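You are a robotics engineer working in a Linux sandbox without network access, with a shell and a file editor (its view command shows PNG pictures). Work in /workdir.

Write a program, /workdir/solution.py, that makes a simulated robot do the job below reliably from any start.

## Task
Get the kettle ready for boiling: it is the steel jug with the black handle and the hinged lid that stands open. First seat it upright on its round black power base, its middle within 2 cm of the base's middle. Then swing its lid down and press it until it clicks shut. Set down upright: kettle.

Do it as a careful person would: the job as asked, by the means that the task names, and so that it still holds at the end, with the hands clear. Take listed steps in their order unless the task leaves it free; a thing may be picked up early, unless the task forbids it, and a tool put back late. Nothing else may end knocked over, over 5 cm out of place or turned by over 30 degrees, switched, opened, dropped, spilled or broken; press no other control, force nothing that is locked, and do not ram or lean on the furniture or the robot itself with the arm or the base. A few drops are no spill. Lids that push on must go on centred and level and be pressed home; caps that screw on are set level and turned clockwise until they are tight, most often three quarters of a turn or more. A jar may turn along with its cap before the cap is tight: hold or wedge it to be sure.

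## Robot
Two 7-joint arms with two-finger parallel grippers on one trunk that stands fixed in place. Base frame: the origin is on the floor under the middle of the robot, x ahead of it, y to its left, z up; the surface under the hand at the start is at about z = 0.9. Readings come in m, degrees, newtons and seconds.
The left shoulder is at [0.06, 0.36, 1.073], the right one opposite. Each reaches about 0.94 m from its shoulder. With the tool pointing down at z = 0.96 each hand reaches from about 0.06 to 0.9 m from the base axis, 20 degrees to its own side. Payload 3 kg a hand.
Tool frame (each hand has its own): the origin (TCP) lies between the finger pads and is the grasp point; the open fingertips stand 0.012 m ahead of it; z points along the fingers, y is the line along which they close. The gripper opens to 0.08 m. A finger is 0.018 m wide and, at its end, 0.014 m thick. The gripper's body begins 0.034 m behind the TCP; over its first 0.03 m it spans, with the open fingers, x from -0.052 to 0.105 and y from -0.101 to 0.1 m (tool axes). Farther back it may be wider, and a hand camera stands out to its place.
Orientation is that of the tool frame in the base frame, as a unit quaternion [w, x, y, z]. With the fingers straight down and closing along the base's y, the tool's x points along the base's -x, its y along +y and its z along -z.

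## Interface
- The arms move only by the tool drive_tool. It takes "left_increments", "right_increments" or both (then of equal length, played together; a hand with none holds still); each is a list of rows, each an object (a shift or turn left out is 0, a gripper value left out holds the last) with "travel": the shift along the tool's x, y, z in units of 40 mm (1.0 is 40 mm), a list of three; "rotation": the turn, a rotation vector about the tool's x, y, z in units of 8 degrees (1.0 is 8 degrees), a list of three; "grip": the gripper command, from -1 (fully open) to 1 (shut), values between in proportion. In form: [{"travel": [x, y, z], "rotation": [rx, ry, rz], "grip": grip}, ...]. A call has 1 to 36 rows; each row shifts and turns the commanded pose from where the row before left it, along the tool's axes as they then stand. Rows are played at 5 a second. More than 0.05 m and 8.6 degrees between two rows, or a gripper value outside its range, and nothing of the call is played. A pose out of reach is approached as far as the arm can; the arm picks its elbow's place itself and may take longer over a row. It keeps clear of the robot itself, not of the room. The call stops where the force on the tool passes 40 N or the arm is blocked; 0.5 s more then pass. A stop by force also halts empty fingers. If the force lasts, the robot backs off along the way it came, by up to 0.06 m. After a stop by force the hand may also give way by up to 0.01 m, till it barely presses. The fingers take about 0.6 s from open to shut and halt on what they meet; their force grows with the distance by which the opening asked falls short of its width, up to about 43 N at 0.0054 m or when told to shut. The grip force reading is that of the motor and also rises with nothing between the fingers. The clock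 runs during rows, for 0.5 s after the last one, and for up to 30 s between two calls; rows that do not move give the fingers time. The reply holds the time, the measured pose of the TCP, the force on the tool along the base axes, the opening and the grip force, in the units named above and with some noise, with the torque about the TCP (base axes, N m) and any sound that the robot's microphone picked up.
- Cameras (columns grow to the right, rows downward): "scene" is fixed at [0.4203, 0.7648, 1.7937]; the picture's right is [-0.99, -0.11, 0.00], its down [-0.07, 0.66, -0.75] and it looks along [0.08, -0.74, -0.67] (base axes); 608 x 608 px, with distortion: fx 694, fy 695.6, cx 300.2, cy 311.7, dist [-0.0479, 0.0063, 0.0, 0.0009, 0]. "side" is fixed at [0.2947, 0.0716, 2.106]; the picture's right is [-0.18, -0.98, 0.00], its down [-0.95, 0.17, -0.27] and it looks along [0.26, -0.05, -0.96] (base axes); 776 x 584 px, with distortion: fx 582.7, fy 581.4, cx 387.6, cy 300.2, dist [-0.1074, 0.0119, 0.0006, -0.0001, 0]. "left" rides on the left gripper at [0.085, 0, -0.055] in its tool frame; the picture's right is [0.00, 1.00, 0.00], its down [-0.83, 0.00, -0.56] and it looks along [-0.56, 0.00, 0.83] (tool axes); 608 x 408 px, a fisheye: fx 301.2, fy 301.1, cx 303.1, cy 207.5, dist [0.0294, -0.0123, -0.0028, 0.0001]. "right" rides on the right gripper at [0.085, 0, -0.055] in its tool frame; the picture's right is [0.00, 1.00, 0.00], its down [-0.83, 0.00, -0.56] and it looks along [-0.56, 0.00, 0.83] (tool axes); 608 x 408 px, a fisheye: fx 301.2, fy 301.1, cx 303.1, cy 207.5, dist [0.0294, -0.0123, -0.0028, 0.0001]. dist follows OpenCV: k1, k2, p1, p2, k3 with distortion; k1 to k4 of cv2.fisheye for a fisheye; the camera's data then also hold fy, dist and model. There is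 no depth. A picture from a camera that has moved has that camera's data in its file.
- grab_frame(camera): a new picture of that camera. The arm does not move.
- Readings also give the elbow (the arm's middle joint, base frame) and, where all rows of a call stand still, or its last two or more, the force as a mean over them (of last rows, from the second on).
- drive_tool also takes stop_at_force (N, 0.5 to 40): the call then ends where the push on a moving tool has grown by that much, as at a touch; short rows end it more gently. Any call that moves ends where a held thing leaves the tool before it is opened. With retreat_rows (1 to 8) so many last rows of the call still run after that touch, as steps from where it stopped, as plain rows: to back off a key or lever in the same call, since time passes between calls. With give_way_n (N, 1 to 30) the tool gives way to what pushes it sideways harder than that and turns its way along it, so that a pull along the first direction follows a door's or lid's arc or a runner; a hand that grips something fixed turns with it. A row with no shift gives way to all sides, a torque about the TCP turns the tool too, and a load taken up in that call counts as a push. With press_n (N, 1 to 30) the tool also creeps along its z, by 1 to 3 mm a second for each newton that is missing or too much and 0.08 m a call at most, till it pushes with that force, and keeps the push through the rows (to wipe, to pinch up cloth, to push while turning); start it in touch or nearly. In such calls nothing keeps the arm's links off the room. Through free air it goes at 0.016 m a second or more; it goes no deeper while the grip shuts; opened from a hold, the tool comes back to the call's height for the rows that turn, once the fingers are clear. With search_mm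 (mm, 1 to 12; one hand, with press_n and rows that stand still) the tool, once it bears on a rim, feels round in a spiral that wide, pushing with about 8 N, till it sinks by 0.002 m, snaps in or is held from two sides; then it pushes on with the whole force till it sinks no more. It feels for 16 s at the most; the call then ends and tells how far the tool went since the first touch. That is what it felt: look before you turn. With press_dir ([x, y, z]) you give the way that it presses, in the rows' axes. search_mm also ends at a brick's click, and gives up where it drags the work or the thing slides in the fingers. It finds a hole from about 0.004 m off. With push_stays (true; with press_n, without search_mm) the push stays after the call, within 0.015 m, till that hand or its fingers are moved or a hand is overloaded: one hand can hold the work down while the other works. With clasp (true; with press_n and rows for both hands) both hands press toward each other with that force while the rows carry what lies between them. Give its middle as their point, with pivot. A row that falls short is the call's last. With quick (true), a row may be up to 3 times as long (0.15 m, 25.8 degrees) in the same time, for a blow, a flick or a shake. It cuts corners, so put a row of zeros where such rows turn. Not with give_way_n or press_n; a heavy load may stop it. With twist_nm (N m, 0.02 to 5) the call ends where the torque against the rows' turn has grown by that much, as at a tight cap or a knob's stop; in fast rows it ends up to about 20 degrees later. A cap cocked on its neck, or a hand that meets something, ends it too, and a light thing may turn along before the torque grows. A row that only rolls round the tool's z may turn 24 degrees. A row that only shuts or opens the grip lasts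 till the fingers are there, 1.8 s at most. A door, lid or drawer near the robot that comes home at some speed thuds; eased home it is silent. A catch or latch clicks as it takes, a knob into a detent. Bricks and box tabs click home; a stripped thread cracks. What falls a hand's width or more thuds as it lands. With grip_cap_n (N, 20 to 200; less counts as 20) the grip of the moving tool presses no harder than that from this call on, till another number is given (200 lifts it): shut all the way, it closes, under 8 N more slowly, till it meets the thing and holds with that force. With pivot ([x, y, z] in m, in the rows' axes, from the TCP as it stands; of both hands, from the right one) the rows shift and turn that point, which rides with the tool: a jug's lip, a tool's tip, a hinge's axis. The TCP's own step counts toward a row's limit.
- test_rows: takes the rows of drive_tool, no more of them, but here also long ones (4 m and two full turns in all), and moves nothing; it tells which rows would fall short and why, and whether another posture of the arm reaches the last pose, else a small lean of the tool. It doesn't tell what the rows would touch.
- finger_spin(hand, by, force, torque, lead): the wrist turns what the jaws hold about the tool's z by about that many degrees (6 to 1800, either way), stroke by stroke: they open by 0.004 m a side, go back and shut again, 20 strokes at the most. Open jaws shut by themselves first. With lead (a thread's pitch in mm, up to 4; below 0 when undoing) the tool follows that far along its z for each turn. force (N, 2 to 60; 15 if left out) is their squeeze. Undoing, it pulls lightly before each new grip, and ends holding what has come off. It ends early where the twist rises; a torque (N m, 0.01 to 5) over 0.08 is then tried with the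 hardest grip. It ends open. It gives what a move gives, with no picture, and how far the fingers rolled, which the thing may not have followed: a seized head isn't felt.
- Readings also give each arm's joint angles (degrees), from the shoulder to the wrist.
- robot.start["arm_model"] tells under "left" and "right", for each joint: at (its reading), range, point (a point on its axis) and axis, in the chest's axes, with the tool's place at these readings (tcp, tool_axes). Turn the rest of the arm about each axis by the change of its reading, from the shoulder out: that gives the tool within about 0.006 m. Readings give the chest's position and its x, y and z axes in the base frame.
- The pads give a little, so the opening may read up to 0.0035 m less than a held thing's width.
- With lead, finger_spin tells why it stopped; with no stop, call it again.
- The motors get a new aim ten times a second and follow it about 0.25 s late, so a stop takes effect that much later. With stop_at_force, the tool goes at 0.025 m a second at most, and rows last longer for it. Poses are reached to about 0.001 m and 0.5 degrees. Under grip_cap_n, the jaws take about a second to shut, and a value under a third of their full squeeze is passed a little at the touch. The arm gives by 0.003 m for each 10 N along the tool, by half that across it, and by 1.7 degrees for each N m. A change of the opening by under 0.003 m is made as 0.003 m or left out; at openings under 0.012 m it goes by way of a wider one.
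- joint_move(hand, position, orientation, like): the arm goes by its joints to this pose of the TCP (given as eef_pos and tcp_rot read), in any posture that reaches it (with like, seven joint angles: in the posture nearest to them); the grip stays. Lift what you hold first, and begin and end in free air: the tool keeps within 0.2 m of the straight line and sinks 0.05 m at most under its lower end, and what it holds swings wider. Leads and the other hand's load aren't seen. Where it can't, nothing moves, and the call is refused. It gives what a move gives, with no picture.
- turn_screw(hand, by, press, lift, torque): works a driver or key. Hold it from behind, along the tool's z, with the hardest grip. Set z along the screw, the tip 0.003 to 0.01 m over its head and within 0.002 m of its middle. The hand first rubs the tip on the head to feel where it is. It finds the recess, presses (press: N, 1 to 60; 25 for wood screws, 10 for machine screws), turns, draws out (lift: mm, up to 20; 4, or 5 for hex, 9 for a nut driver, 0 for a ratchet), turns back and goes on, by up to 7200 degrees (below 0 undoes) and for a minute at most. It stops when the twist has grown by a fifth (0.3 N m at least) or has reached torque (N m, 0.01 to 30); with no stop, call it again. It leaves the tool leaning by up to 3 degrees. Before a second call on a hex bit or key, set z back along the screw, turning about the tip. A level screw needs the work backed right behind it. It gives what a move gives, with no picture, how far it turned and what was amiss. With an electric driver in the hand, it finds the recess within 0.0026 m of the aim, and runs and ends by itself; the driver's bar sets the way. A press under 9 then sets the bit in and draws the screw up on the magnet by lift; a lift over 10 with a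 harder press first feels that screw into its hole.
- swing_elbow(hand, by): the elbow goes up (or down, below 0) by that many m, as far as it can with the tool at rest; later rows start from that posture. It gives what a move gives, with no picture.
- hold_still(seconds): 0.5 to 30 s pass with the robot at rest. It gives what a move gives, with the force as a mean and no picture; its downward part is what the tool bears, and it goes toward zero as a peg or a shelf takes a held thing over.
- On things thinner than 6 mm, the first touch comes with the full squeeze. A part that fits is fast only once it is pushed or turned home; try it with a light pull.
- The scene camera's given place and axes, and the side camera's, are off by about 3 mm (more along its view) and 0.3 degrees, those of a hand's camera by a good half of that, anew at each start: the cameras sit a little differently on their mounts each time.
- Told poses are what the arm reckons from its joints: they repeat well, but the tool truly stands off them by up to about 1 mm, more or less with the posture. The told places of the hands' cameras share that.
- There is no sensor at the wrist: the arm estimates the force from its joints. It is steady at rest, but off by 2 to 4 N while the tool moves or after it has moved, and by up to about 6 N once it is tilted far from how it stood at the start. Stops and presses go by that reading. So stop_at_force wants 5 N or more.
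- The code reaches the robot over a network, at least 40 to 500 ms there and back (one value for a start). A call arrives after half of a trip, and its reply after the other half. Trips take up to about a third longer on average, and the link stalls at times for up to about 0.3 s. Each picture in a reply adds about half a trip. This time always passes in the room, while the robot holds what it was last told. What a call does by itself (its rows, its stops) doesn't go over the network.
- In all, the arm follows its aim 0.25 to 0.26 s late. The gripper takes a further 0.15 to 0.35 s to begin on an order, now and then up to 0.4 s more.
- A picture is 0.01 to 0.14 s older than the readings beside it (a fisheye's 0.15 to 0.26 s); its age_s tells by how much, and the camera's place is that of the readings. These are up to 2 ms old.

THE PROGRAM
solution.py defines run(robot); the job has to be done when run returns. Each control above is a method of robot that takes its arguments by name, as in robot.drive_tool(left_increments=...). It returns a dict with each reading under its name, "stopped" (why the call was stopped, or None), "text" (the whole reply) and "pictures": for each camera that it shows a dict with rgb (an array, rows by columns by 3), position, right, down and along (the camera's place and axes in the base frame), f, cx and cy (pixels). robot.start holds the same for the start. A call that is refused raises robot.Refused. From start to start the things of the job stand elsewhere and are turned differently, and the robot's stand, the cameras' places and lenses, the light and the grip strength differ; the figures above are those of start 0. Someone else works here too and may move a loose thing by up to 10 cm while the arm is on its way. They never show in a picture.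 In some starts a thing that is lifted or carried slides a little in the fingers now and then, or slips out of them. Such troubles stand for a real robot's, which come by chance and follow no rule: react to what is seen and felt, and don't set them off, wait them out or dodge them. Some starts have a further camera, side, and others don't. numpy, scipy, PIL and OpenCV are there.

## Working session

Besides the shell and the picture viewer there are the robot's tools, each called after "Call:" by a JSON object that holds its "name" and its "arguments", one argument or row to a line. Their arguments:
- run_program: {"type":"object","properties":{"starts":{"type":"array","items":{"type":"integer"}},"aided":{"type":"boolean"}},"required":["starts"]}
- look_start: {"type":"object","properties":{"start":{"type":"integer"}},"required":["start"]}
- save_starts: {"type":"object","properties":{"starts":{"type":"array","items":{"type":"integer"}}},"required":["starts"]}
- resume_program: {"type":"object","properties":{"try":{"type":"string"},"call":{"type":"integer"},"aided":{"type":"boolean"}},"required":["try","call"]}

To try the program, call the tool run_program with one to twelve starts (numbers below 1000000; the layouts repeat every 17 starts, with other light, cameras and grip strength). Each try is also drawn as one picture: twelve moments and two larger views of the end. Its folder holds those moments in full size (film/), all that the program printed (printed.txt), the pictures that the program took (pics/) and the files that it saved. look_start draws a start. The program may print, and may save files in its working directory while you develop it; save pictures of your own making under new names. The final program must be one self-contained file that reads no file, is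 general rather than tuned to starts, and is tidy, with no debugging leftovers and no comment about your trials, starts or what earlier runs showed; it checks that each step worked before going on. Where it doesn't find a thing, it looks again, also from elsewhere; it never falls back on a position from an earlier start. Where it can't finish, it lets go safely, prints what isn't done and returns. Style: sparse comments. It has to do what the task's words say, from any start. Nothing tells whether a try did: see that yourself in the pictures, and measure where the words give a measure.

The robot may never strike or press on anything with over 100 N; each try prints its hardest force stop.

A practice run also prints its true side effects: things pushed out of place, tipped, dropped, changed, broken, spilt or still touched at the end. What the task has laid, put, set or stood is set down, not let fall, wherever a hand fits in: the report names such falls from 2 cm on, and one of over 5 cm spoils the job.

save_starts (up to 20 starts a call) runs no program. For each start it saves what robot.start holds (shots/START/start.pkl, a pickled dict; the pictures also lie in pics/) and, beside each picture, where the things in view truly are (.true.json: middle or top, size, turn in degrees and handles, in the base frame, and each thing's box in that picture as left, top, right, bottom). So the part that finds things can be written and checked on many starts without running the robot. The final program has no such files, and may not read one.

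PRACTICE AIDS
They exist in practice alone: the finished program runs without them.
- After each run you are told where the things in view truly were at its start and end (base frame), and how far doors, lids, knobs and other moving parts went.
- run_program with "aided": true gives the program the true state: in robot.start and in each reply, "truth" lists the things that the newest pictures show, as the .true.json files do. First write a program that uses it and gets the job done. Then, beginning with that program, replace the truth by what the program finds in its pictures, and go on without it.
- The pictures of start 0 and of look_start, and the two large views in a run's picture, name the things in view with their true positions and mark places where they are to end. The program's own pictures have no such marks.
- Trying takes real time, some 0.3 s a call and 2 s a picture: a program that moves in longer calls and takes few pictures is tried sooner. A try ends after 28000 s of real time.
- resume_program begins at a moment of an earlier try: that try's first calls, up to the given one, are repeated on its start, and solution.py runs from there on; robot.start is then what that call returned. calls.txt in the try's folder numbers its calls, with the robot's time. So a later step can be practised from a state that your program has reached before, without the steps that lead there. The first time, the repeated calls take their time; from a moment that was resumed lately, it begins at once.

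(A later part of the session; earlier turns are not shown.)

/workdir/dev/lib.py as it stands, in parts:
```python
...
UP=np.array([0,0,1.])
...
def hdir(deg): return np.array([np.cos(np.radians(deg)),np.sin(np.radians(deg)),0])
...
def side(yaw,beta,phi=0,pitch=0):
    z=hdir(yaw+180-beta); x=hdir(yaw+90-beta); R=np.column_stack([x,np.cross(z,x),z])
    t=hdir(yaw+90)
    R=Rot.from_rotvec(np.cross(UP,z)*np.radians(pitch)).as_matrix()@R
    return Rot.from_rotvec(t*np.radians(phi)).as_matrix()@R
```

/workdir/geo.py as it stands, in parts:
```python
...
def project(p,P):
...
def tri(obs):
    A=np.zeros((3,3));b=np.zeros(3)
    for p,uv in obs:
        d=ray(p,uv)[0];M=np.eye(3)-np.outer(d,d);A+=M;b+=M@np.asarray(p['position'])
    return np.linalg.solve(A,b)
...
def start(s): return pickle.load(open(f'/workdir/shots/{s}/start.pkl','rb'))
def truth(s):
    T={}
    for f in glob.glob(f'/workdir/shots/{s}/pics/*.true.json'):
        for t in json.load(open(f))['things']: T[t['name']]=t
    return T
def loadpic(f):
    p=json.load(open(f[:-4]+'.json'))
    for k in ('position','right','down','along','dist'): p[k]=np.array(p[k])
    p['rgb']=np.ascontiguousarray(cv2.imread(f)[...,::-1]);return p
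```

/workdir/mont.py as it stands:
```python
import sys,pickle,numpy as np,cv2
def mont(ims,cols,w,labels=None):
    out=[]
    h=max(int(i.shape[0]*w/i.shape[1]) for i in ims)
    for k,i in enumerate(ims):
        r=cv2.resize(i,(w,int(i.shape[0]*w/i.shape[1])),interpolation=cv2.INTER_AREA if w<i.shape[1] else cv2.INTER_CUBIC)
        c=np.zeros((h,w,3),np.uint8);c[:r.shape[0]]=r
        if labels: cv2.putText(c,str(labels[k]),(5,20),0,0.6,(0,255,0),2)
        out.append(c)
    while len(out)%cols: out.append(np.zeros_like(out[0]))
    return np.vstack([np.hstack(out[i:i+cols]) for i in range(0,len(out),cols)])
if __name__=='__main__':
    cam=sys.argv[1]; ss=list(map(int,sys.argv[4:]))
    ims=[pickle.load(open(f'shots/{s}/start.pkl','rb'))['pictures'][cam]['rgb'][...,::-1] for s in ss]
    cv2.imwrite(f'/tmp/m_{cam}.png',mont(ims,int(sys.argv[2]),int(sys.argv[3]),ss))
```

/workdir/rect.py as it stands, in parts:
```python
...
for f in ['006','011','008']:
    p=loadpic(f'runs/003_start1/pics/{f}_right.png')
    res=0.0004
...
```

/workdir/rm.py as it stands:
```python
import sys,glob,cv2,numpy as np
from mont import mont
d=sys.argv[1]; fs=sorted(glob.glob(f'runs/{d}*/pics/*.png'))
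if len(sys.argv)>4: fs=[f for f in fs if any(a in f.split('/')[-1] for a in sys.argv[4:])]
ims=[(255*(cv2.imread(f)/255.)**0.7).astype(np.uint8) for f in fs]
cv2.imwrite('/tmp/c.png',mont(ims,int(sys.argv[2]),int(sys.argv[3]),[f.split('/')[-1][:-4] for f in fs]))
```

Call:
{"name": "run_program", "arguments": {
  "starts": [3],
  "aided": true
}}

```text
start 3: the program ran to its end; ended at 111 s after 55 calls; force stops 0; side effects: none; picture: runs/004_start3/film.png
truly, at the start (base frame, m): kettle middle [0.621, 0.251, 0.998], turned -90.0 degrees; kettle base middle [0.614, -0.233, 0.911], turned 154.0 degrees; kettle lid middle [0.622, 0.23, 1.156], turned to 82.0 degrees (shut 0.0, open 82.0); glass cupboard door middle [0.67, 0.216, 1.764], turned to 0.0 degrees (shut 0.0, open 100.0)
truly, at the end (base frame, m): kettle middle [0.618, 0.253, 0.998], turned -88.0 degrees; kettle base middle [0.614, -0.233, 0.911], turned 154.0 degrees; kettle lid middle [0.619, 0.231, 1.156], turned to 82.0 degrees (shut 0.0, open 82.0); kettle switch middle [0.522, 0.224, 0.922], turned to 0.0 degrees (shut 0.0, open 14.0); vacuum jug stopper middle [0.8, 0.155, 1.128], turned -90.0 degrees; vacuum jug middle [0.8, 0.178, 1.008], turned -90.0 degrees; dishwasher dial middle [0.385, 0.198, 0.818], turned to 0.0 degrees (shut 0.0, open 120.0); mug middle [0.937, 0.124, 1.246], turned -90.0 degrees; mug middle [0.937, 0.229, 1.246], turned -90.0 degrees
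truly, parts that move: kettle lid turns from 0 (shut) to 82 (open) degrees: 82 at the start, 81.7 to 82 on the way, 82 at the end; glass cupboard door turns from 0 (shut) to 100 (open) degrees: 0 at the start, 0 to 0 on the way, 0 at the end; kettle switch turns from 0 (shut) to 14 (open) degrees: 0 at the start, 0 to 0 on the way, 0 at the end; dishwasher dial turns from 0 (shut) to 120 (open) degrees: 0 at the start, 0 to 0 on the way, 0 at the end; third sliding hook slides from -25 (shut) to 25 (open) mm: -0 at the start, -0 to -0 on the way, -0 at the end; fourth sliding hook slides from -25 (shut) to 25 (open) mm: -0 at the start, -0 to -0 on the way, -0 at the end; second sliding hook slides from -25 (shut) to 25 (open) mm: -0 at the start, -0 to -0 on the way, -0 at the end
ETTLE [0.62, 0.252, 0.998] yaw -89.0 tilt 0 foot [0.9, 1.096] [[0.622, 0.159, 1.013]] ([0.621, 0.222, 1.099], [1.0, 0.02, 0.0], 81.8)
still [0.5723, 0.1608, 1.0848] [0.6, -1.0, 0.3] [0.05, -0.07, 0.21] 0.0 24.8
  KETTLE [0.62, 0.252, 0.998] yaw -89.0 tilt 0 foot [0.9, 1.096] [[0.622, 0.159, 1.013]] ([0.621, 0.222, 1.099], [1.0, 0.02, 0.0], 81.8)
go right t 80.0 p [0.5758 0.1646 1.0848] err [-45.2 -28.6   5.8] 9.5 F [0.7, -0.6, 0.5] T [-0.04, -0.08, 0.28] w 0.0 q [63.3, 19.1, -17.5, 110.0, -163.3, 38.3, 82.7] None []
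grip 0.0506 0.1 [0.7, -0.8, 0.5] None
go right t 82.8 p [0.5748 0.164  1.0851] err [ 2.4 21.1  6.1] 9.5 F [0.8, -0.6, 0.4] T [0.06, -0.04, 0.26] w 0.0506 q [63.3, 19.0, -17.5, 110.2, -163.2, 38.4, 82.7] None []
  KETTLE [0.62, 0.252, 0.998] yaw -89.0 tilt 0 foot [0.9, 1.096] [[0.622, 0.159, 1.013]] ([0.621, 0.222, 1.099], [1.0, 0.02, 0.0], 81.8)
===  55 15 0 0.09 0.179 0
go right t 84.2 p [0.5634 0.153  1.0681] err [-1.  -0.4 -0.5] 0.2 F [1.8, -0.8, 1.4] T [0.01, 0.08, 0.48] w 0.0506 q [69.1, 20.1, -21.9, 117.6, -162.7, 54.4, 97.8] None []
go right t 87.7 p [0.6215 0.1933 1.0797] err [0.5 0.1 0.7] 0.2 F [0.6, -0.8, 0.6] T [-0.08, -0.06, 0.3] w 0.0506 q [64.8, 29.9, -20.9, 100.6, -162.8, 46.8, 98.9] None []
grip 0.0306 31.9 [0.5, -0.3, -4.1] None
still [0.6217, 0.1947, 1.0784] [0.7, 0.5, -6.0] [-0.65, -0.06, 0.26] 0.0306 31.6
go right t 95.7 p [0.6203 0.1916 1.1297] err [-0.7 -1.6  0.7] 1.0 F [1.1, -0.7, -13.3] T [-0.9, -0.01, 0.39] w 0.0311 q [65.8, 25.7, -22.3, 99.4, -161.9, 42.3, 97.4] None []
still [0.6204, 0.1916, 1.13] [1.1, -0.6, -13.5] [-0.88, -0.03, 0.38] 0.0311 31.9
  KETTLE [0.621, 0.251, 1.05] yaw -85.0 tilt 4 foot [0.947, 1.153] [[0.627, 0.158, 1.065]] ([0.617, 0.221, 1.151], [0.99, 0.08, 0.07], 81.8)
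still [0.6203, 0.1916, 1.13] [1.1, -0.7, -13.3] [-0.88, 0.01, 0.37] 0.0311 31.9
  KETTLE [0.621, 0.251, 1.05] yaw -85.0 tilt 4 foot [0.947, 1.153] [[0.627, 0.158, 1.065]] ([0.617, 0.221, 1.151], [0.99, 0.08, 0.07], 81.8)
go right t 107.1 p [0.6208 0.1924 1.0802] err [-0.2 -0.8  1.2] 0.6 F [1.7, 0.4, -10.7] T [-0.57, 0.19, 0.37] w 0.0313 q [64.9, 29.6, -20.9, 100.9, -162.6, 47.1, 99.4] None []
grip 0.0501 0.1 [2.2, -0.3, 1.6] None
go right t 111.1 p [0.5642 0.1532 1.0689] err [-0.2 -0.2  0.3] 0.2 F [1.2, 0.4, -0.3] T [0.29, 0.05, 0.19] w 0.0501 q [67.5, 20.0, -20.3, 117.6, -162.9, 54.9, 97.3] None []
  KETTLE [0.618, 0.253, 0.998] yaw -88.0 tilt 0 foot [0.9, 1.096] [[0.622, 0.159, 1.013]] ([0.619, 0.222, 1.099], [1.0, 0.04, 0.0], 82.0)
```

```bash
cd /workdir; cut -c1-210 runs/004*/printed.txt | grep -v '^go.*None' 
```

```text
  KETTLE [0.621, 0.251, 0.998] yaw -90.0 tilt 0 foot [0.9, 1.096] [[0.621, 0.158, 1.013]] ([0.621, 0.221, 1.099], [1.0, 0.0, 0.0], 82.0)
===  55 0 0 0.088 0.179 0
grip 0.0253 31.8 [0.7, -1.3, 1.1] None
still [0.621, 0.194, 1.0788] [0.6, -1.1, 1.0] [-0.02, 0.28, 0.42] 0.0253 32.5
still [0.6213, 0.1945, 1.1304] [1.6, -1.2, -14.1] [-0.78, 0.0, 0.39] 0.0262 31.9
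  KETTLE [0.621, 0.249, 1.047] yaw -90.0 tilt 2 foot [0.944, 1.15] [[0.622, 0.156, 1.066]] ([0.621, 0.223, 1.149], [1.0, 0.01, 0.01], 81.8)
still [0.6213, 0.1945, 1.1304] [1.5, -1.1, -14.1] [-0.77, -0.02, 0.37] 0.0262 32.7
  KETTLE [0.621, 0.249, 1.047] yaw -90.0 tilt 2 foot [0.944, 1.15] [[0.622, 0.156, 1.066]] ([0.621, 0.223, 1.149], [1.0, 0.01, 0.01], 81.8)
grip 0.0499 0.1 [1.8, -0.3, 1.6] None
  KETTLE [0.621, 0.252, 0.998] yaw -89.0 tilt 0 foot [0.9, 1.096] [[0.622, 0.158, 1.013]] ([0.621, 0.222, 1.099], [1.0, 0.01, 0.0], 81.8)
===  65 0 0 0.088 0.179 0
grip 0.0251 32.1 [0.6, -1.3, 2.9] None
still [0.622, 0.1952, 1.0787] [0.6, -1.4, 2.9] [-0.22, -0.03, 0.15] 0.0251 31.9
still [0.622, 0.1947, 1.1292] [1.8, -0.6, -13.7] [-0.84, 0.01, 0.26] 0.0267 32.1
  KETTLE [0.621, 0.247, 1.045] yaw -87.0 tilt 4 foot [0.938, 1.151] [[0.625, 0.155, 1.066]] ([0.62, 0.224, 1.147], [1.0, 0.05, 0.02], 81.8)
still [0.622, 0.1947, 1.1292] [1.8, -0.6, -13.7] [-0.84, 0.01, 0.27] 0.0267 32.1
  KETTLE [0.621, 0.247, 1.045] yaw -87.0 tilt 4 foot [0.938, 1.151] [[0.626, 0.155, 1.066]] ([0.62, 0.224, 1.147], [1.0, 0.05, 0.02], 81.8)
grip 0.0495 0.0 [0.5, 0.2, 1.0] None
  KETTLE [0.62, 0.252, 0.998] yaw -89.0 tilt 0 foot [0.9, 1.096] [[0.622, 0.159, 1.013]] ([0.621, 0.222, 1.099], [1.0, 0.02, 0.0], 81.8)
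===  45 0 0 0.09 0.179 0
grip 0.0 25.7 [1.3, 0.9, 1.8] None
still [0.5673, 0.1552, 1.0794] [1.2, 0.9, 1.6] [0.11, 0.1, 0.2] 0.0 24.6
still [0.5723, 0.1608, 1.0848] [0.3, -1.2, 0.6] [0.03, -0.03, 0.22] 0.0 24.8
  KETTLE [0.62, 0.252, 0.998] yaw -89.0 tilt 0 foot [0.9, 1.096] [[0.622, 0.159, 1.013]] ([0.621, 0.222, 1.099], [1.0, 0.02, 0.0], 81.8)
still [0.5723, 0.1608, 1.0848] [0.6, -1.0, 0.3] [0.05, -0.07, 0.21] 0.0 24.8
  KETTLE [0.62, 0.252, 0.998] yaw -89.0 tilt 0 foot [0.9, 1.096] [[0.622, 0.159, 1.013]] ([0.621, 0.222, 1.099], [1.0, 0.02, 0.0], 81.8)
grip 0.0506 0.1 [0.7, -0.8, 0.5] None
  KETTLE [0.62, 0.252, 0.998] yaw -89.0 tilt 0 foot [0.9, 1.096] [[0.622, 0.159, 1.013]] ([0.621, 0.222, 1.099], [1.0, 0.02, 0.0], 81.8)
===  55 15 0 0.09 0.179 0
grip 0.0306 31.9 [0.5, -0.3, -4.1] None
still [0.6217, 0.1947, 1.0784] [0.7, 0.5, -6.0] [-0.65, -0.06, 0.26] 0.0306 31.6
still [0.6204, 0.1916, 1.13] [1.1, -0.6, -13.5] [-0.88, -0.03, 0.38] 0.0311 31.9
  KETTLE [0.621, 0.251, 1.05] yaw -85.0 tilt 4 foot [0.947, 1.153] [[0.627, 0.158, 1.065]] ([0.617, 0.221, 1.151], [0.99, 0.08, 0.07], 81.8)
still [0.6203, 0.1916, 1.13] [1.1, -0.7, -13.3] [-0.88, 0.01, 0.37] 0.0311 31.9
  KETTLE [0.621, 0.251, 1.05] yaw -85.0 tilt 4 foot [0.947, 1.153] [[0.627, 0.158, 1.065]] ([0.617, 0.221, 1.151], [0.99, 0.08, 0.07], 81.8)
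grip 0.0501 0.1 [2.2, -0.3, 1.6] None
  KETTLE [0.618, 0.253, 0.998] yaw -88.0 tilt 0 foot [0.9, 1.096] [[0.622, 0.159, 1.013]] ([0.619, 0.222, 1.099], [1.0, 0.04, 0.0], 82.0)
```

```bash
cd /workdir
cat > dev/kin.py <<'E'
class Kin:
    def __init__(s,start,hand):
        m=start['arm_model'][hand]
        C=np.array(start['chest axes']).T; o=np.array(start['chest position'])
        s.q0=np.array(m['at']); s.lo,s.hi=np.array(m['range']).T
        s.pt=np.array(m['point'])@C.T+o; ax=np.array(m['axis'])@C.T; s.ax=ax/np.linalg.norm(ax,axis=1,keepdims=True)
        s.tcp=C@np.array(m['tcp'])+o; s.R0=Rot.from_matrix(C@np.array(m['tool_axes']).T).as_matrix()
        s.K=np.array([np.cross(np.eye(3),a) for a in s.ax]); s.K2=s.K@s.K
        s.side=1 if hand=='left' else -1
    def fk(s,q):
        d=np.radians(q-s.q0); Rs=np.eye(3)+np.sin(d)[:,None,None]*s.K+(1-np.cos(d))[:,None,None]*s.K2
        R=np.eye(3);t=np.zeros(3);P=np.empty((7,3));A=np.empty((7,3))
        for i in range(7):
            P[i]=R@s.pt[i]+t;A[i]=R@s.ax[i]
            R=R@Rs[i];t=P[i]-R@s.pt[i]
        return R@s.tcp+t,R@s.R0,P,A
    def swivel(s,P):
        u=P[4]-P[0];u=u/np.linalg.norm(u);e=P[3]-P[0]
        v=UP-u*u[2];v/=np.linalg.norm(v);w=np.cross(v,u)*s.side
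        return np.degrees(np.arctan2(e@w,e@v))
    def ik(s,p,R,q,sw=None,n=40):
        q=np.array(q,float)
        for _ in range(n):
            t,M,P,A=s.fk(q)
            e=np.r_[p-t,0.3*Rot.from_matrix(R@M.T).as_rotvec()]
            J=np.vstack([np.cross(A,t-P).T,0.3*A.T])
            if sw is not None:
                s0=s.swivel(P);g=np.zeros(7)
                for i in range(4):
                    dq=q.copy();dq[i]+=0.01;g[i]=(s.swivel(s.fk(dq)[2])-s0)/0.01
                J=np.vstack([J,0.1*g]);e=np.r_[e,0.1*np.radians((sw-s0+180)%360-180)]
            if np.abs(e).max()<3e-4: return q
            dq=np.degrees(J.T@np.linalg.solve(J@J.T+1e-4*np.eye(len(e)),e))
            q=q+dq*min(1,25/np.abs(dq).max())
    def margin(s,q): return np.minimum(q-s.lo,s.hi-q)
E
cat > k1.py <<'E'
exec(open('dev/lib.py').read());exec(open('dev/kin.py').read())
from geo import start,truth
np.set_printoptions(precision=0,suppress=True,linewidth=200)
for s in [0,3,5,6,10,1,16,4]:
    d=start(s);T=truth(s);K=Kin(d,'right')
    c=np.array(T['kettle']['centre'])+[0,0.0312,0];c[2]=0.9
    bs=np.array(T['kettle base']['centre']);bs[2]=0.919
    for name,cc,yaw in [('pick',c,-90),('put',bs,-110),('put',bs,-140)]:
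        R=side(yaw,55);g=cc+hdir(yaw)*0.088+UP*0.179
        out=[]
        for sw in [0,25,50,75]:
            q=K.ik(g,R,[60,20,-20,110,-130,45,80],sw,100)
            out.append('None' if q is None else str(q)+f' {K.margin(q).min():.0f}')
        print(s,name,yaw,*out,sep=' | ')
E
python3 k1.py
```

```text
0 | pick | -90 | [  54.    2.   -5.  134. -161.   48.   77.] 3 | [ -37.   25.   87.  136. -163.   55.   55.] 1 | [ -38.   49.   90.  138. -168.   61.   34.] -4 | [ -38.   75.   90.  139. -175.   65.   12.] -11
0 | put | -110 | [   8.   26.    0.   97. -193.   33.  101.] -29 | [ -31.   35.   46.   95. -191.   29.   75.] -27 | [ -47.   54.   70.   94. -186.   26.   46.] -22 | [ -53.   75.   84.   93. -180.   25.   16.] -16
0 | put | -140 | [  16.   22.    0.  106. -135.   47.   56.] 29 | [ -29.   32.   53.  108. -144.   60.   41.] 20 | [ -45.   52.   75.  110. -156.   70.   26.] 8 | [ -49.   75.   87.  112. -169.   76.    9.] -5
3 | pick | -90 | [  46.   27.    0.   97. -161.   36.   75.] 3 | [   7.   36.   46.   99. -164.   42.   53.] -0 | [ -10.   55.   69.  101. -169.   47.   32.] -5 | [ -16.   76.   84.  102. -175.   49.   12.] -11
3 | put | -110 | [   2.  -16.   -1.  152. -198.   47.  103.] -34 | [  58.  -28.  -57.  150. -196.   40.   78.] -32 | [  74.  -50.  -75.  148. -190.   35.   50.] -26 | [-101.   74.   97.  147. -181.   33.   18.] -17
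3 | put | -140 | [  17.  -21.   -0.  157. -139.   54.   63.] 17 | [  66.  -32.  -49.  160. -144.   68.   46.] 14 | [  83.  -53.  -68.  162. -153.   81.   29.] 11 | [ -90.   76.  101.  164. -166.   89.   10.] -2
5 | pick | -90 | [  11.  -34.   -0.  170. -212.   51.  112.] -48 | [  44.  -40.  -38.  167. -212.   40.   91.] -48 | [  64.  -55.  -62.  164. -206.   29.   65.] -42 | [  73.  -76.  -79.  161. -191.   21.   28.] -27
5 | put | -110 | [  12.   24.    0.   99. -185.   33.   94.] -21 | [ -29.   34.   48.   98. -183.   32.   68.] -19 | [ -45.   53.   71.   98. -180.   31.   41.] -16 | [ -51.   75.   85.   98. -178.   32.   14.] -14
5 | put | -140 | [  21.   21.    0.  106. -130.   50.   52.] 34 | [ -24.   32.   53.  109. -141.   64.   40.] 23 | [ -40.   52.   75.  111. -153.   75.   25.] 11 | [ -44.   75.   87.  112. -168.   82.    9.] -4
6 | pick | -90 | [  54.  -14.   -0.  153. -155.   52.   74.] 9 | [ 112.  -28.  -60.  155. -159.   61.   53.] 5 | [ -54.   51.  104.  157. -165.   68.   33.] -1 | [ -50.   75.   95.  158. -173.   73.   12.] -9
6 | put | -110 | [   7.   22.    0.  103. -194.   36.  101.] -30 | [ -38.   32.   51.  101. -192.   31.   76.] -28 | [ -53.   52.   73.  100. -188.   27.   47.] -24 | [ -58.   75.   85.   99. -180.   26.   16.] -16
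6 | put | -140 | [  15.   18.    0.  111. -137.   48.   58.] 27 | [ -36.   29.   58.  114. -145.   60.   43.] 19 | [ -50.   51.   78.  116. -156.   71.   27.] 8 | [ -54.   75.   88.  117. -169.   77.    9.] -5
10 | pick | -90 | [  46.   36.   -0.   83. -159.   31.   72.] 5 | [  16.   42.   38.   85. -163.   37.   51.] 1 | [  -1.   58.   64.   87. -169.   41.   31.] -5 | [  -7.   77.   81.   88. -175.   44.   11.] -11
10 | put | -110 | [  17.   20.   -0.  106. -177.   36.   88.] -13 | [ -32.   31.   54.  106. -176.   37.   62.] -12 | [ -47.   52.   75.  107. -176.   38.   37.] -12 | [ -51.   75.   86.  107. -176.   40.   12.] -12
10 | put | -140 | [  27.   18.   -0.  111. -125.   55.   51.] 39 | [ -23.   30.   57.  114. -137.   70.   39.] 27 | [ -38.   51.   78.  116. -151.   82.   25.] 13 | [ -41.   75.   88.  117. -167.   90.    9.] -3
1 | pick | -90 | [  23.   14.   -0.  118. -199.   43.  104.] -35 | [ -35.   28.   62.  116. -198.   36.   80.] -34 | [ -47.   51.   78.  114. -194.   30.   53.] -30 | [ -51.   75.   86.  112. -186.   26.   20.] -22
1 | put | -110 | [  -2.   19.   -0.  109. -207.   40.  111.] -43 | [ -51.   30.   55.  106. -207.   31.   89.] -43 | [ -64.   51.   75.  102. -202.   22.   61.] -38 | [ -68.   74.   86.   99. -187.   16.   23.] -23
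1 | put | -140 | [   6.   13.   -0.  117. -149.   44.   67.] 15 | [ -55.   27.   65.  119. -154.   54.   48.] 10 | [ -66.   50.   81.  121. -162.   63.   29.] 2 | [ -69.   74.   89.  123. -171.   68.   10.] -7
16 | pick | -90 | [  13.  -24.    0.  162. -208.   52.  108.] -44 | [  59.  -33.  -48.  160. -207.   42.   86.] -43 | [  77.  -52.  -70.  157. -202.   32.   60.] -38 | [ -96.   75.   98.  154. -189.   25.   25.] -25
16 | put | -110 | [  -2.   12.   -0.  118. -206.   43.  109.] -42 | [ -62.   27.   65.  115. -205.   34.   86.] -41 | [ -72.   50.   80.  112. -199.   25.   58.] -35 | [ -75.   74.   88.  110. -186.   20.   21.] -22
16 | put | -140 | [   8.    7.   -1.  125. -149.   47.   68.] 15 | [ -67.   25.   77.  128. -154.   57.   49.] 10 | [ -73.   49.   87.  130. -161.   66.   30.] 3 | [ -74.   74.   91.  131. -171.   72.   10.] -7
4 | pick | -90 | [  45.   25.    0.  101. -164.   37.   77.] 0 | [   3.   34.   48.  103. -166.   43.   55.] -2 | [ -14.   54.   71.  104. -170.   47.   33.] -6 | [ -19.   76.   84.  105. -176.   49.   12.] -12
4 | put | -110 | [   8.   43.    0.   69. -197.   23.  106.] -33 | [ -14.   48.   34.   67. -196.   18.   80.] -32 | [ -28.   61.   60.   64. -191.   14.   51.] -27 | [ -34.   78.   80.   63. -181.   12.   16.] -17
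4 | put | -140 | [  14.   36.    0.   83. -131.   40.   49.] 33 | [ -15.   42.   39.   86. -143.   52.   37.] 21 | [ -31.   57.   65.   88. -156.   60.   23.] 8 | [ -37.   76.   83.   90. -169.   66.    8.] -5
```

```bash
cd /workdir; cat > dev/kin.py <<'E'
def unit(v): return v/np.linalg.norm(v,axis=-1,keepdims=True)
class Kin:
    def __init__(s,start,hand):
        m=start['arm_model'][hand]
        C=np.array(start['chest axes']).T; o=np.array(start['chest position'])
        s.q0=np.array(m['at']); s.lo,s.hi=np.array(m['range']).T
        s.pt=np.array(m['point'])@C.T+o; s.ax=unit(np.array(m['axis'])@C.T)
        s.tcp=C@np.array(m['tcp'])+o; s.R0=Rot.from_matrix(C@np.array(m['tool_axes']).T).as_matrix()
        s.K=np.array([np.cross(np.eye(3),a) for a in s.ax]); s.K2=s.K@s.K
        s.side=1 if hand=='left' else -1
    def fk(s,q):
        d=np.radians(q-s.q0)[...,None,None]; Rs=np.eye(3)+np.sin(d)*s.K+(1-np.cos(d))*s.K2
        R=np.broadcast_to(np.eye(3),(len(q),3,3));t=np.zeros((len(q),3));P=np.empty((len(q),7,3));A=P.copy()
        for i in range(7):
            P[:,i]=R@s.pt[i]+t;A[:,i]=R@s.ax[i]
            R=R@Rs[:,i];t=P[:,i]-R@s.pt[i]
        return R@s.tcp+t,R@s.R0,P,A
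    def swivel(s,P):
        u=unit(P[:,4]-P[:,0]);e=P[:,3]-P[:,0]
        v=unit(UP-u*u[:,2:]);w=np.cross(v,u)*s.side
        return np.degrees(np.arctan2((e*w).sum(1),(e*v).sum(1)))
    def ik(s,p,R,q,sw=None,n=40):
        q=np.array(q,float)
        for _ in range(n):
            t,M,P,A=s.fk(q)
            e=np.hstack([p-t,0.3*Rot.from_matrix(R@M.transpose(0,2,1)).as_rotvec()])
            J=np.concatenate([np.cross(A,t[:,None]-P),0.3*A],2).transpose(0,2,1)
            if sw is not None:
                s0=s.swivel(P);g=np.zeros_like(q)
                for i in range(4): g[:,i]=(s.swivel(s.fk(q+0.01*np.eye(7)[i])[2])-s0)/0.01
                J=np.concatenate([J,0.1*g[:,None]],1);e=np.c_[e,0.1*np.radians((sw-s0+180)%360-180)]
            ok=np.abs(e).max(1)<5e-4
            if ok.all(): break
            Jt=J.transpose(0,2,1)
            dq=np.degrees(Jt@np.linalg.solve(J@Jt+1e-4*np.eye(e.shape[1]),e[...,None]))[...,0]
            q=q+dq*np.minimum(1,25/(np.abs(dq).max(1,keepdims=True)+1e-9))
        return q,ok
    def margin(s,q): return np.minimum(q-s.lo,s.hi-q)
def grip_R(yaw,beta,gam=0):
    return Rot.from_rotvec(hdir(yaw)*np.radians(-gam)).as_matrix()@side(yaw,beta)
E
cat > k1.py <<'E'
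exec(open('dev/lib.py').read());exec(open('dev/kin.py').read())
from geo import start,truth
import itertools
np.set_printoptions(precision=0,suppress=True,linewidth=200)
print(np.round(grip_R(-90,55,15)[:,2]*100))
K=Kin(start(0),'right')
def best(c,yaws,betas,gams,br):
    C=list(itertools.product(yaws,betas,gams,[-60,-40,-20,0,20,40,60]))
    R=np.array([grip_R(y,b,g) for y,b,g,_ in C]);p=np.array([c+hdir(y)*0.09+UP*0.179 for y,*_ in C]);sw=np.array([x[3] for x in C])
    az=np.degrees(np.arctan2(c[1]+0.3,c[0]-0.2))
    seed=np.array([[az,10,0,110,*({'-':(-140,45,60),'+':(140,45,-220),'0':(0,-20,-90)}[br])]]*len(C),float)
    seed[:,2]=sw*0.8;seed[:,0]-=sw*0.5
    q,ok=K.ik(p,R,seed,sw,60)
    q[:,6]=(q[:,6]+225)%360-225
    m=np.where(ok,K.margin(q).min(1),-99)
    m[{'-':q[:,4]>-60,'+':q[:,4]<60,'0':abs(q[:,4])>100}[br]]=-99
    i=m.argmax();return m[i],C[i],q[i]
for s in range(17):
    T=truth(s)
    c=np.array(T['kettle']['centre'])+[0,0.0312,0];c[2]=0.9
    bs=np.array(T['kettle base']['centre']);bs[2]=0.919
    o=[]
    for br in '-+0':
        for gm in (0,12):
            m,C,q=best(c,[-90],[48,55,62,70],[gm],br); o.append(f'{br}{gm}: {m:4.0f} b{C[1]} s{C[3]:3d}')
    o.append('||')
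    for br in '-+0':
        m,C,q=best(bs,[-160,-145,-130,-115,-100,-85,-70],[55],[0],br); o.append(f'{br}: {m:4.0f} y{C[0]} s{C[3]:3d}')
    print(f'{s:2d}',np.round(c[:2]*100),*o,sep=' ')
E
python3 k1.py
```

```text
[ 79.  57. -21.]
 0 [49. 18.] -0:   30 b70 s-20 -12:   34 b70 s  0 +0:  -19 b48 s-60 +12:   -4 b48 s-60 00:   -7 b70 s-60 012:    3 b70 s-60 || -:   67 y-160 s-20 +:   19 y-100 s 40 0:    8 y-145 s-60
 1 [70.  2.] -0:   -8 b70 s  0 -12:    6 b70 s 60 +0:   16 b48 s 20 +12:   11 b48 s 40 00:  -10 b48 s 60 012:   -2 b48 s 60 || -:   58 y-160 s-40 +:   35 y-100 s 60 0:    4 y-100 s 60
 2 [58.  8.] -0:    7 b70 s-20 -12:   15 b70 s 20 +0:   -2 b48 s  0 +12:    4 b48 s-60 00:  -21 b70 s-60 012:  -13 b70 s-40 || -:   45 y-160 s-40 +:   28 y-100 s 60 0:    4 y-160 s-60
 3 [62. 28.] -0:   38 b70 s-40 -12:   44 b70 s-20 +0:  -18 b48 s-60 +12:    1 b48 s-60 00:    5 b70 s-60 012:   14 b70 s-60 || -:   23 y-160 s-40 +:   23 y-85 s 60 0:    1 y-85 s 60
 4 [62. 26.] -0:   34 b70 s-40 -12:   40 b70 s-20 +0:  -17 b48 s-60 +12:    1 b48 s-60 00:    3 b70 s-60 012:   12 b70 s-60 || -:   56 y-160 s  0 +:   27 y-100 s 60 0:   13 y-100 s 60
 5 [ 46. -14.] -0:  -17 b70 s 60 -12:    3 b70 s 60 +0:   13 b48 s 60 +12:   14 b48 s 40 00:  -18 b48 s 60 012:   -6 b48 s 60 || -:   66 y-160 s-20 +:   11 y-85 s 60 0:    0 y-85 s 40
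 6 [40. 12.] -0:   24 b70 s-20 -12:   28 b70 s-20 +0:  -22 b48 s-60 +12:   -6 b48 s-60 00:   -9 b70 s-60 012:    3 b70 s-60 || -:   65 y-160 s-20 +:   19 y-100 s 40 0:    6 y-145 s-60
 7 [52. 25.] -0:   37 b70 s-40 -12:   43 b70 s-20 +0:  -22 b48 s-60 +12:   -4 b48 s-60 00:    1 b70 s-60 012:   11 b70 s-60 || -:   68 y-160 s-20 +:   31 y-85 s 60 0:    7 y-85 s 60
 8 [44.  2.] -0:   14 b70 s-20 -12:   18 b70 s  0 +0:   -7 b48 s  0 +12:    4 b48 s-60 00:  -27 b70 s-60 012:  -17 b70 s-60 || -:   41 y-160 s-60 +:   29 y-100 s 60 0:    3 y-160 s-60
 9 [49. 16.] -0:   26 b70 s-20 -12:   31 b70 s  0 +0:  -18 b48 s-60 +12:   -2 b48 s-60 00:  -10 b70 s-60 012:    0 b70 s-60 || -:   61 y-160 s-20 +:   24 y-85 s 40 0:   -1 y-130 s-60
10 [65. 32.] -0:   46 b70 s-40 -12:   51 b70 s-20 +0:  -18 b48 s-60 +12:    8 b62 s-60 00:   11 b70 s-60 012:   20 b70 s-60 || -:   68 y-160 s-20 +:   33 y-85 s 60 0:    7 y-85 s 60
11 [50. 17.] -0:   27 b70 s-20 -12:   32 b70 s  0 +0:  -18 b48 s-60 +12:   -2 b48 s-60 00:   -8 b70 s-60 012:    1 b70 s-60 || -:   43 y-160 s-40 +:   21 y-100 s 40 0:    6 y-85 s 60
12 [57. 27.] -0:   38 b70 s-40 -12:   44 b70 s-20 +0:  -20 b48 s-60 +12:   -2 b48 s-60 00:    3 b70 s-60 012:   13 b70 s-60 || -:   40 y-160 s-60 +:   28 y-100 s 40 0:    3 y-160 s-60
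13 [ 52. -13.] -0:  -18 b70 s 60 -12:    1 b70 s 60 +0:   21 b48 s 60 +12:   21 b48 s 40 00:  -15 b48 s 60 012:   -4 b48 s 60 || -:   45 y-160 s-40 +:   32 y-100 s 60 0:    4 y-160 s-60
14 [63. 24.] -0:   27 b70 s-40 -12:   34 b70 s-20 +0:  -15 b48 s-40 +12:    2 b48 s-60 00:   -0 b70 s-60 012:    8 b70 s-60 || -:   63 y-145 s-20 +:   27 y-85 s 60 0:   11 y-85 s 60
15 [50. 20.] -0:   30 b70 s-20 -12:   35 b70 s-20 +0:  -19 b48 s-60 +12:   -3 b48 s-60 00:   -5 b70 s-60 012:    5 b70 s-60 || -:   60 y-160 s-20 +:   33 y-100 s 60 0:    6 y-100 s 60
16 [ 50. -11.] -0:  -15 b70 s 60 -12:    3 b70 s 60 +0:   17 b48 s 40 +12:   20 b48 s 40 00:  -20 b48 s 60 012:   -9 b48 s 60 || -:   52 y-160 s-40 +:   28 y-100 s 60 0:    5 y-160 s-60
```

```bash
cd /workdir; python3 - <<'E'
from geo import *
ims=[]
for f,c in [('018',(390,290)),('020',(400,270))]:
    p=loadpic(f'runs/003_start1/pics/{f}_right.png')
    im=p['rgb'][c[1]-70:c[1]+70,c[0]-90:c[0]+90,::-1]
    im=cv2.resize((255*(im/255.)**0.6).astype(np.uint8),None,fx=4,fy=4,interpolation=cv2.INTER_CUBIC)
    for u in range(c[0]-90,c[0]+90,20):
        cv2.putText(im,str(u),((u-c[0]+90)*4,12),0,0.4,(0,255,0))
        for v in range(c[1]-70,c[1]+70,20): cv2.circle(im,((u-c[0]+90)*4+2,(v-c[1]+70)*4+2),1,(0,255,0),-1); cv2.putText(im,str(v),(0,(v-c[1]+70)*4),0,0.4,(0,255,255))
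    ims.append(im)
cv2.imwrite('/tmp/c.png',np.hstack(ims))
E
```

```text
(no output)
```

View /tmp/c.png

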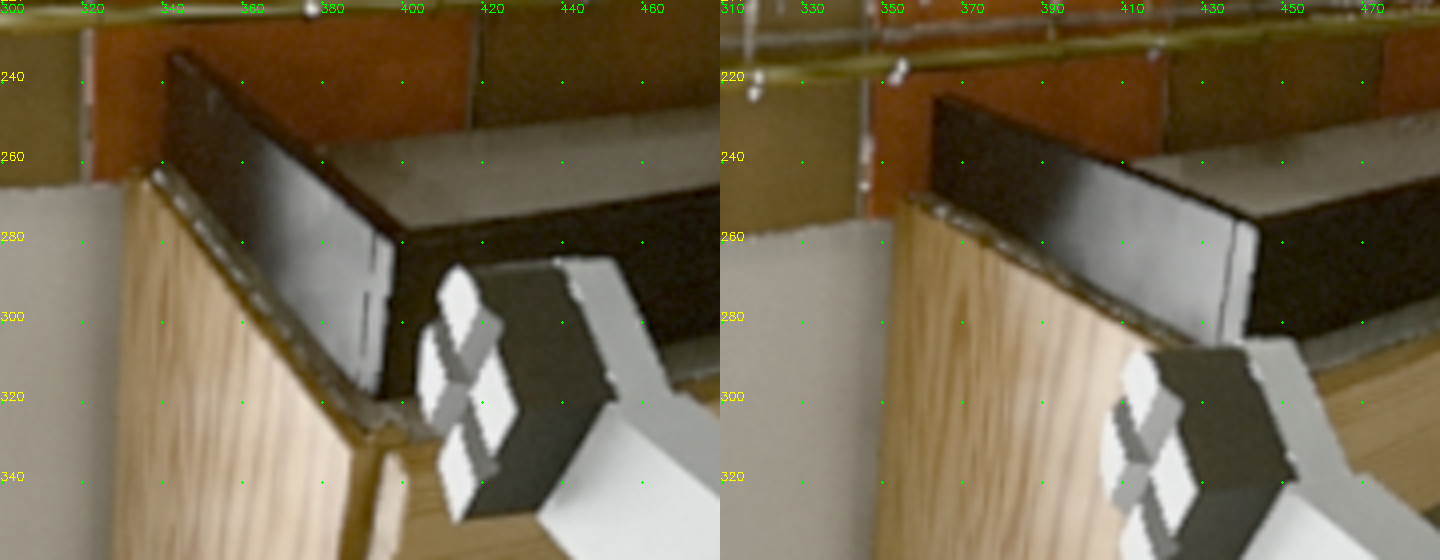

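```bash
cd /workdir; python3 - <<'E'
from geo import *
a=loadpic('runs/003_start1/pics/018_right.png');b=loadpic('runs/003_start1/pics/020_right.png')
off=np.array([0.05,-0.1,0])
print(tri([(a,(397.5,280)),(b,(443.5,257))])-off,tri([(a,(342,234)),(b,(363,225))])-off)
p=loadpic('runs/003_start1/pics/023_right.png')
ims=[]
for z in (0.923,0.919):
    res=0.0003
    X,Y=np.meshgrid(np.arange(0.11,-0.12,-res),np.arange(0.11,-0.11,-res),indexing='ij')
    uv=project(p,np.stack([0.833+X,-0.274+Y,np.full_like(X,z)],-1)).astype(np.float32)
    im=cv2.remap(p['rgb'],uv[...,0],uv[...,1],cv2.INTER_CUBIC)[...,::-1];im=(255*(im/255.)**0.5).astype(np.uint8).copy()
    for r,col in ((0.0895,(0,255,0)),(0.08,(0,0,255)),(0.085,(255,255,0))):
        for t in np.radians(np.arange(0,360,10)): cv2.circle(im,(int((0.11-r*np.sin(t))/res),int((0.11-r*np.cos(t))/res)),1,col,-1)
    ims.append(im)
cv2.imwrite('/tmp/c.png',np.hstack(ims))
E
```

```text
[0.71241066 0.02122949 1.37604762] [1.00349757 0.02564489 1.38238561]
```

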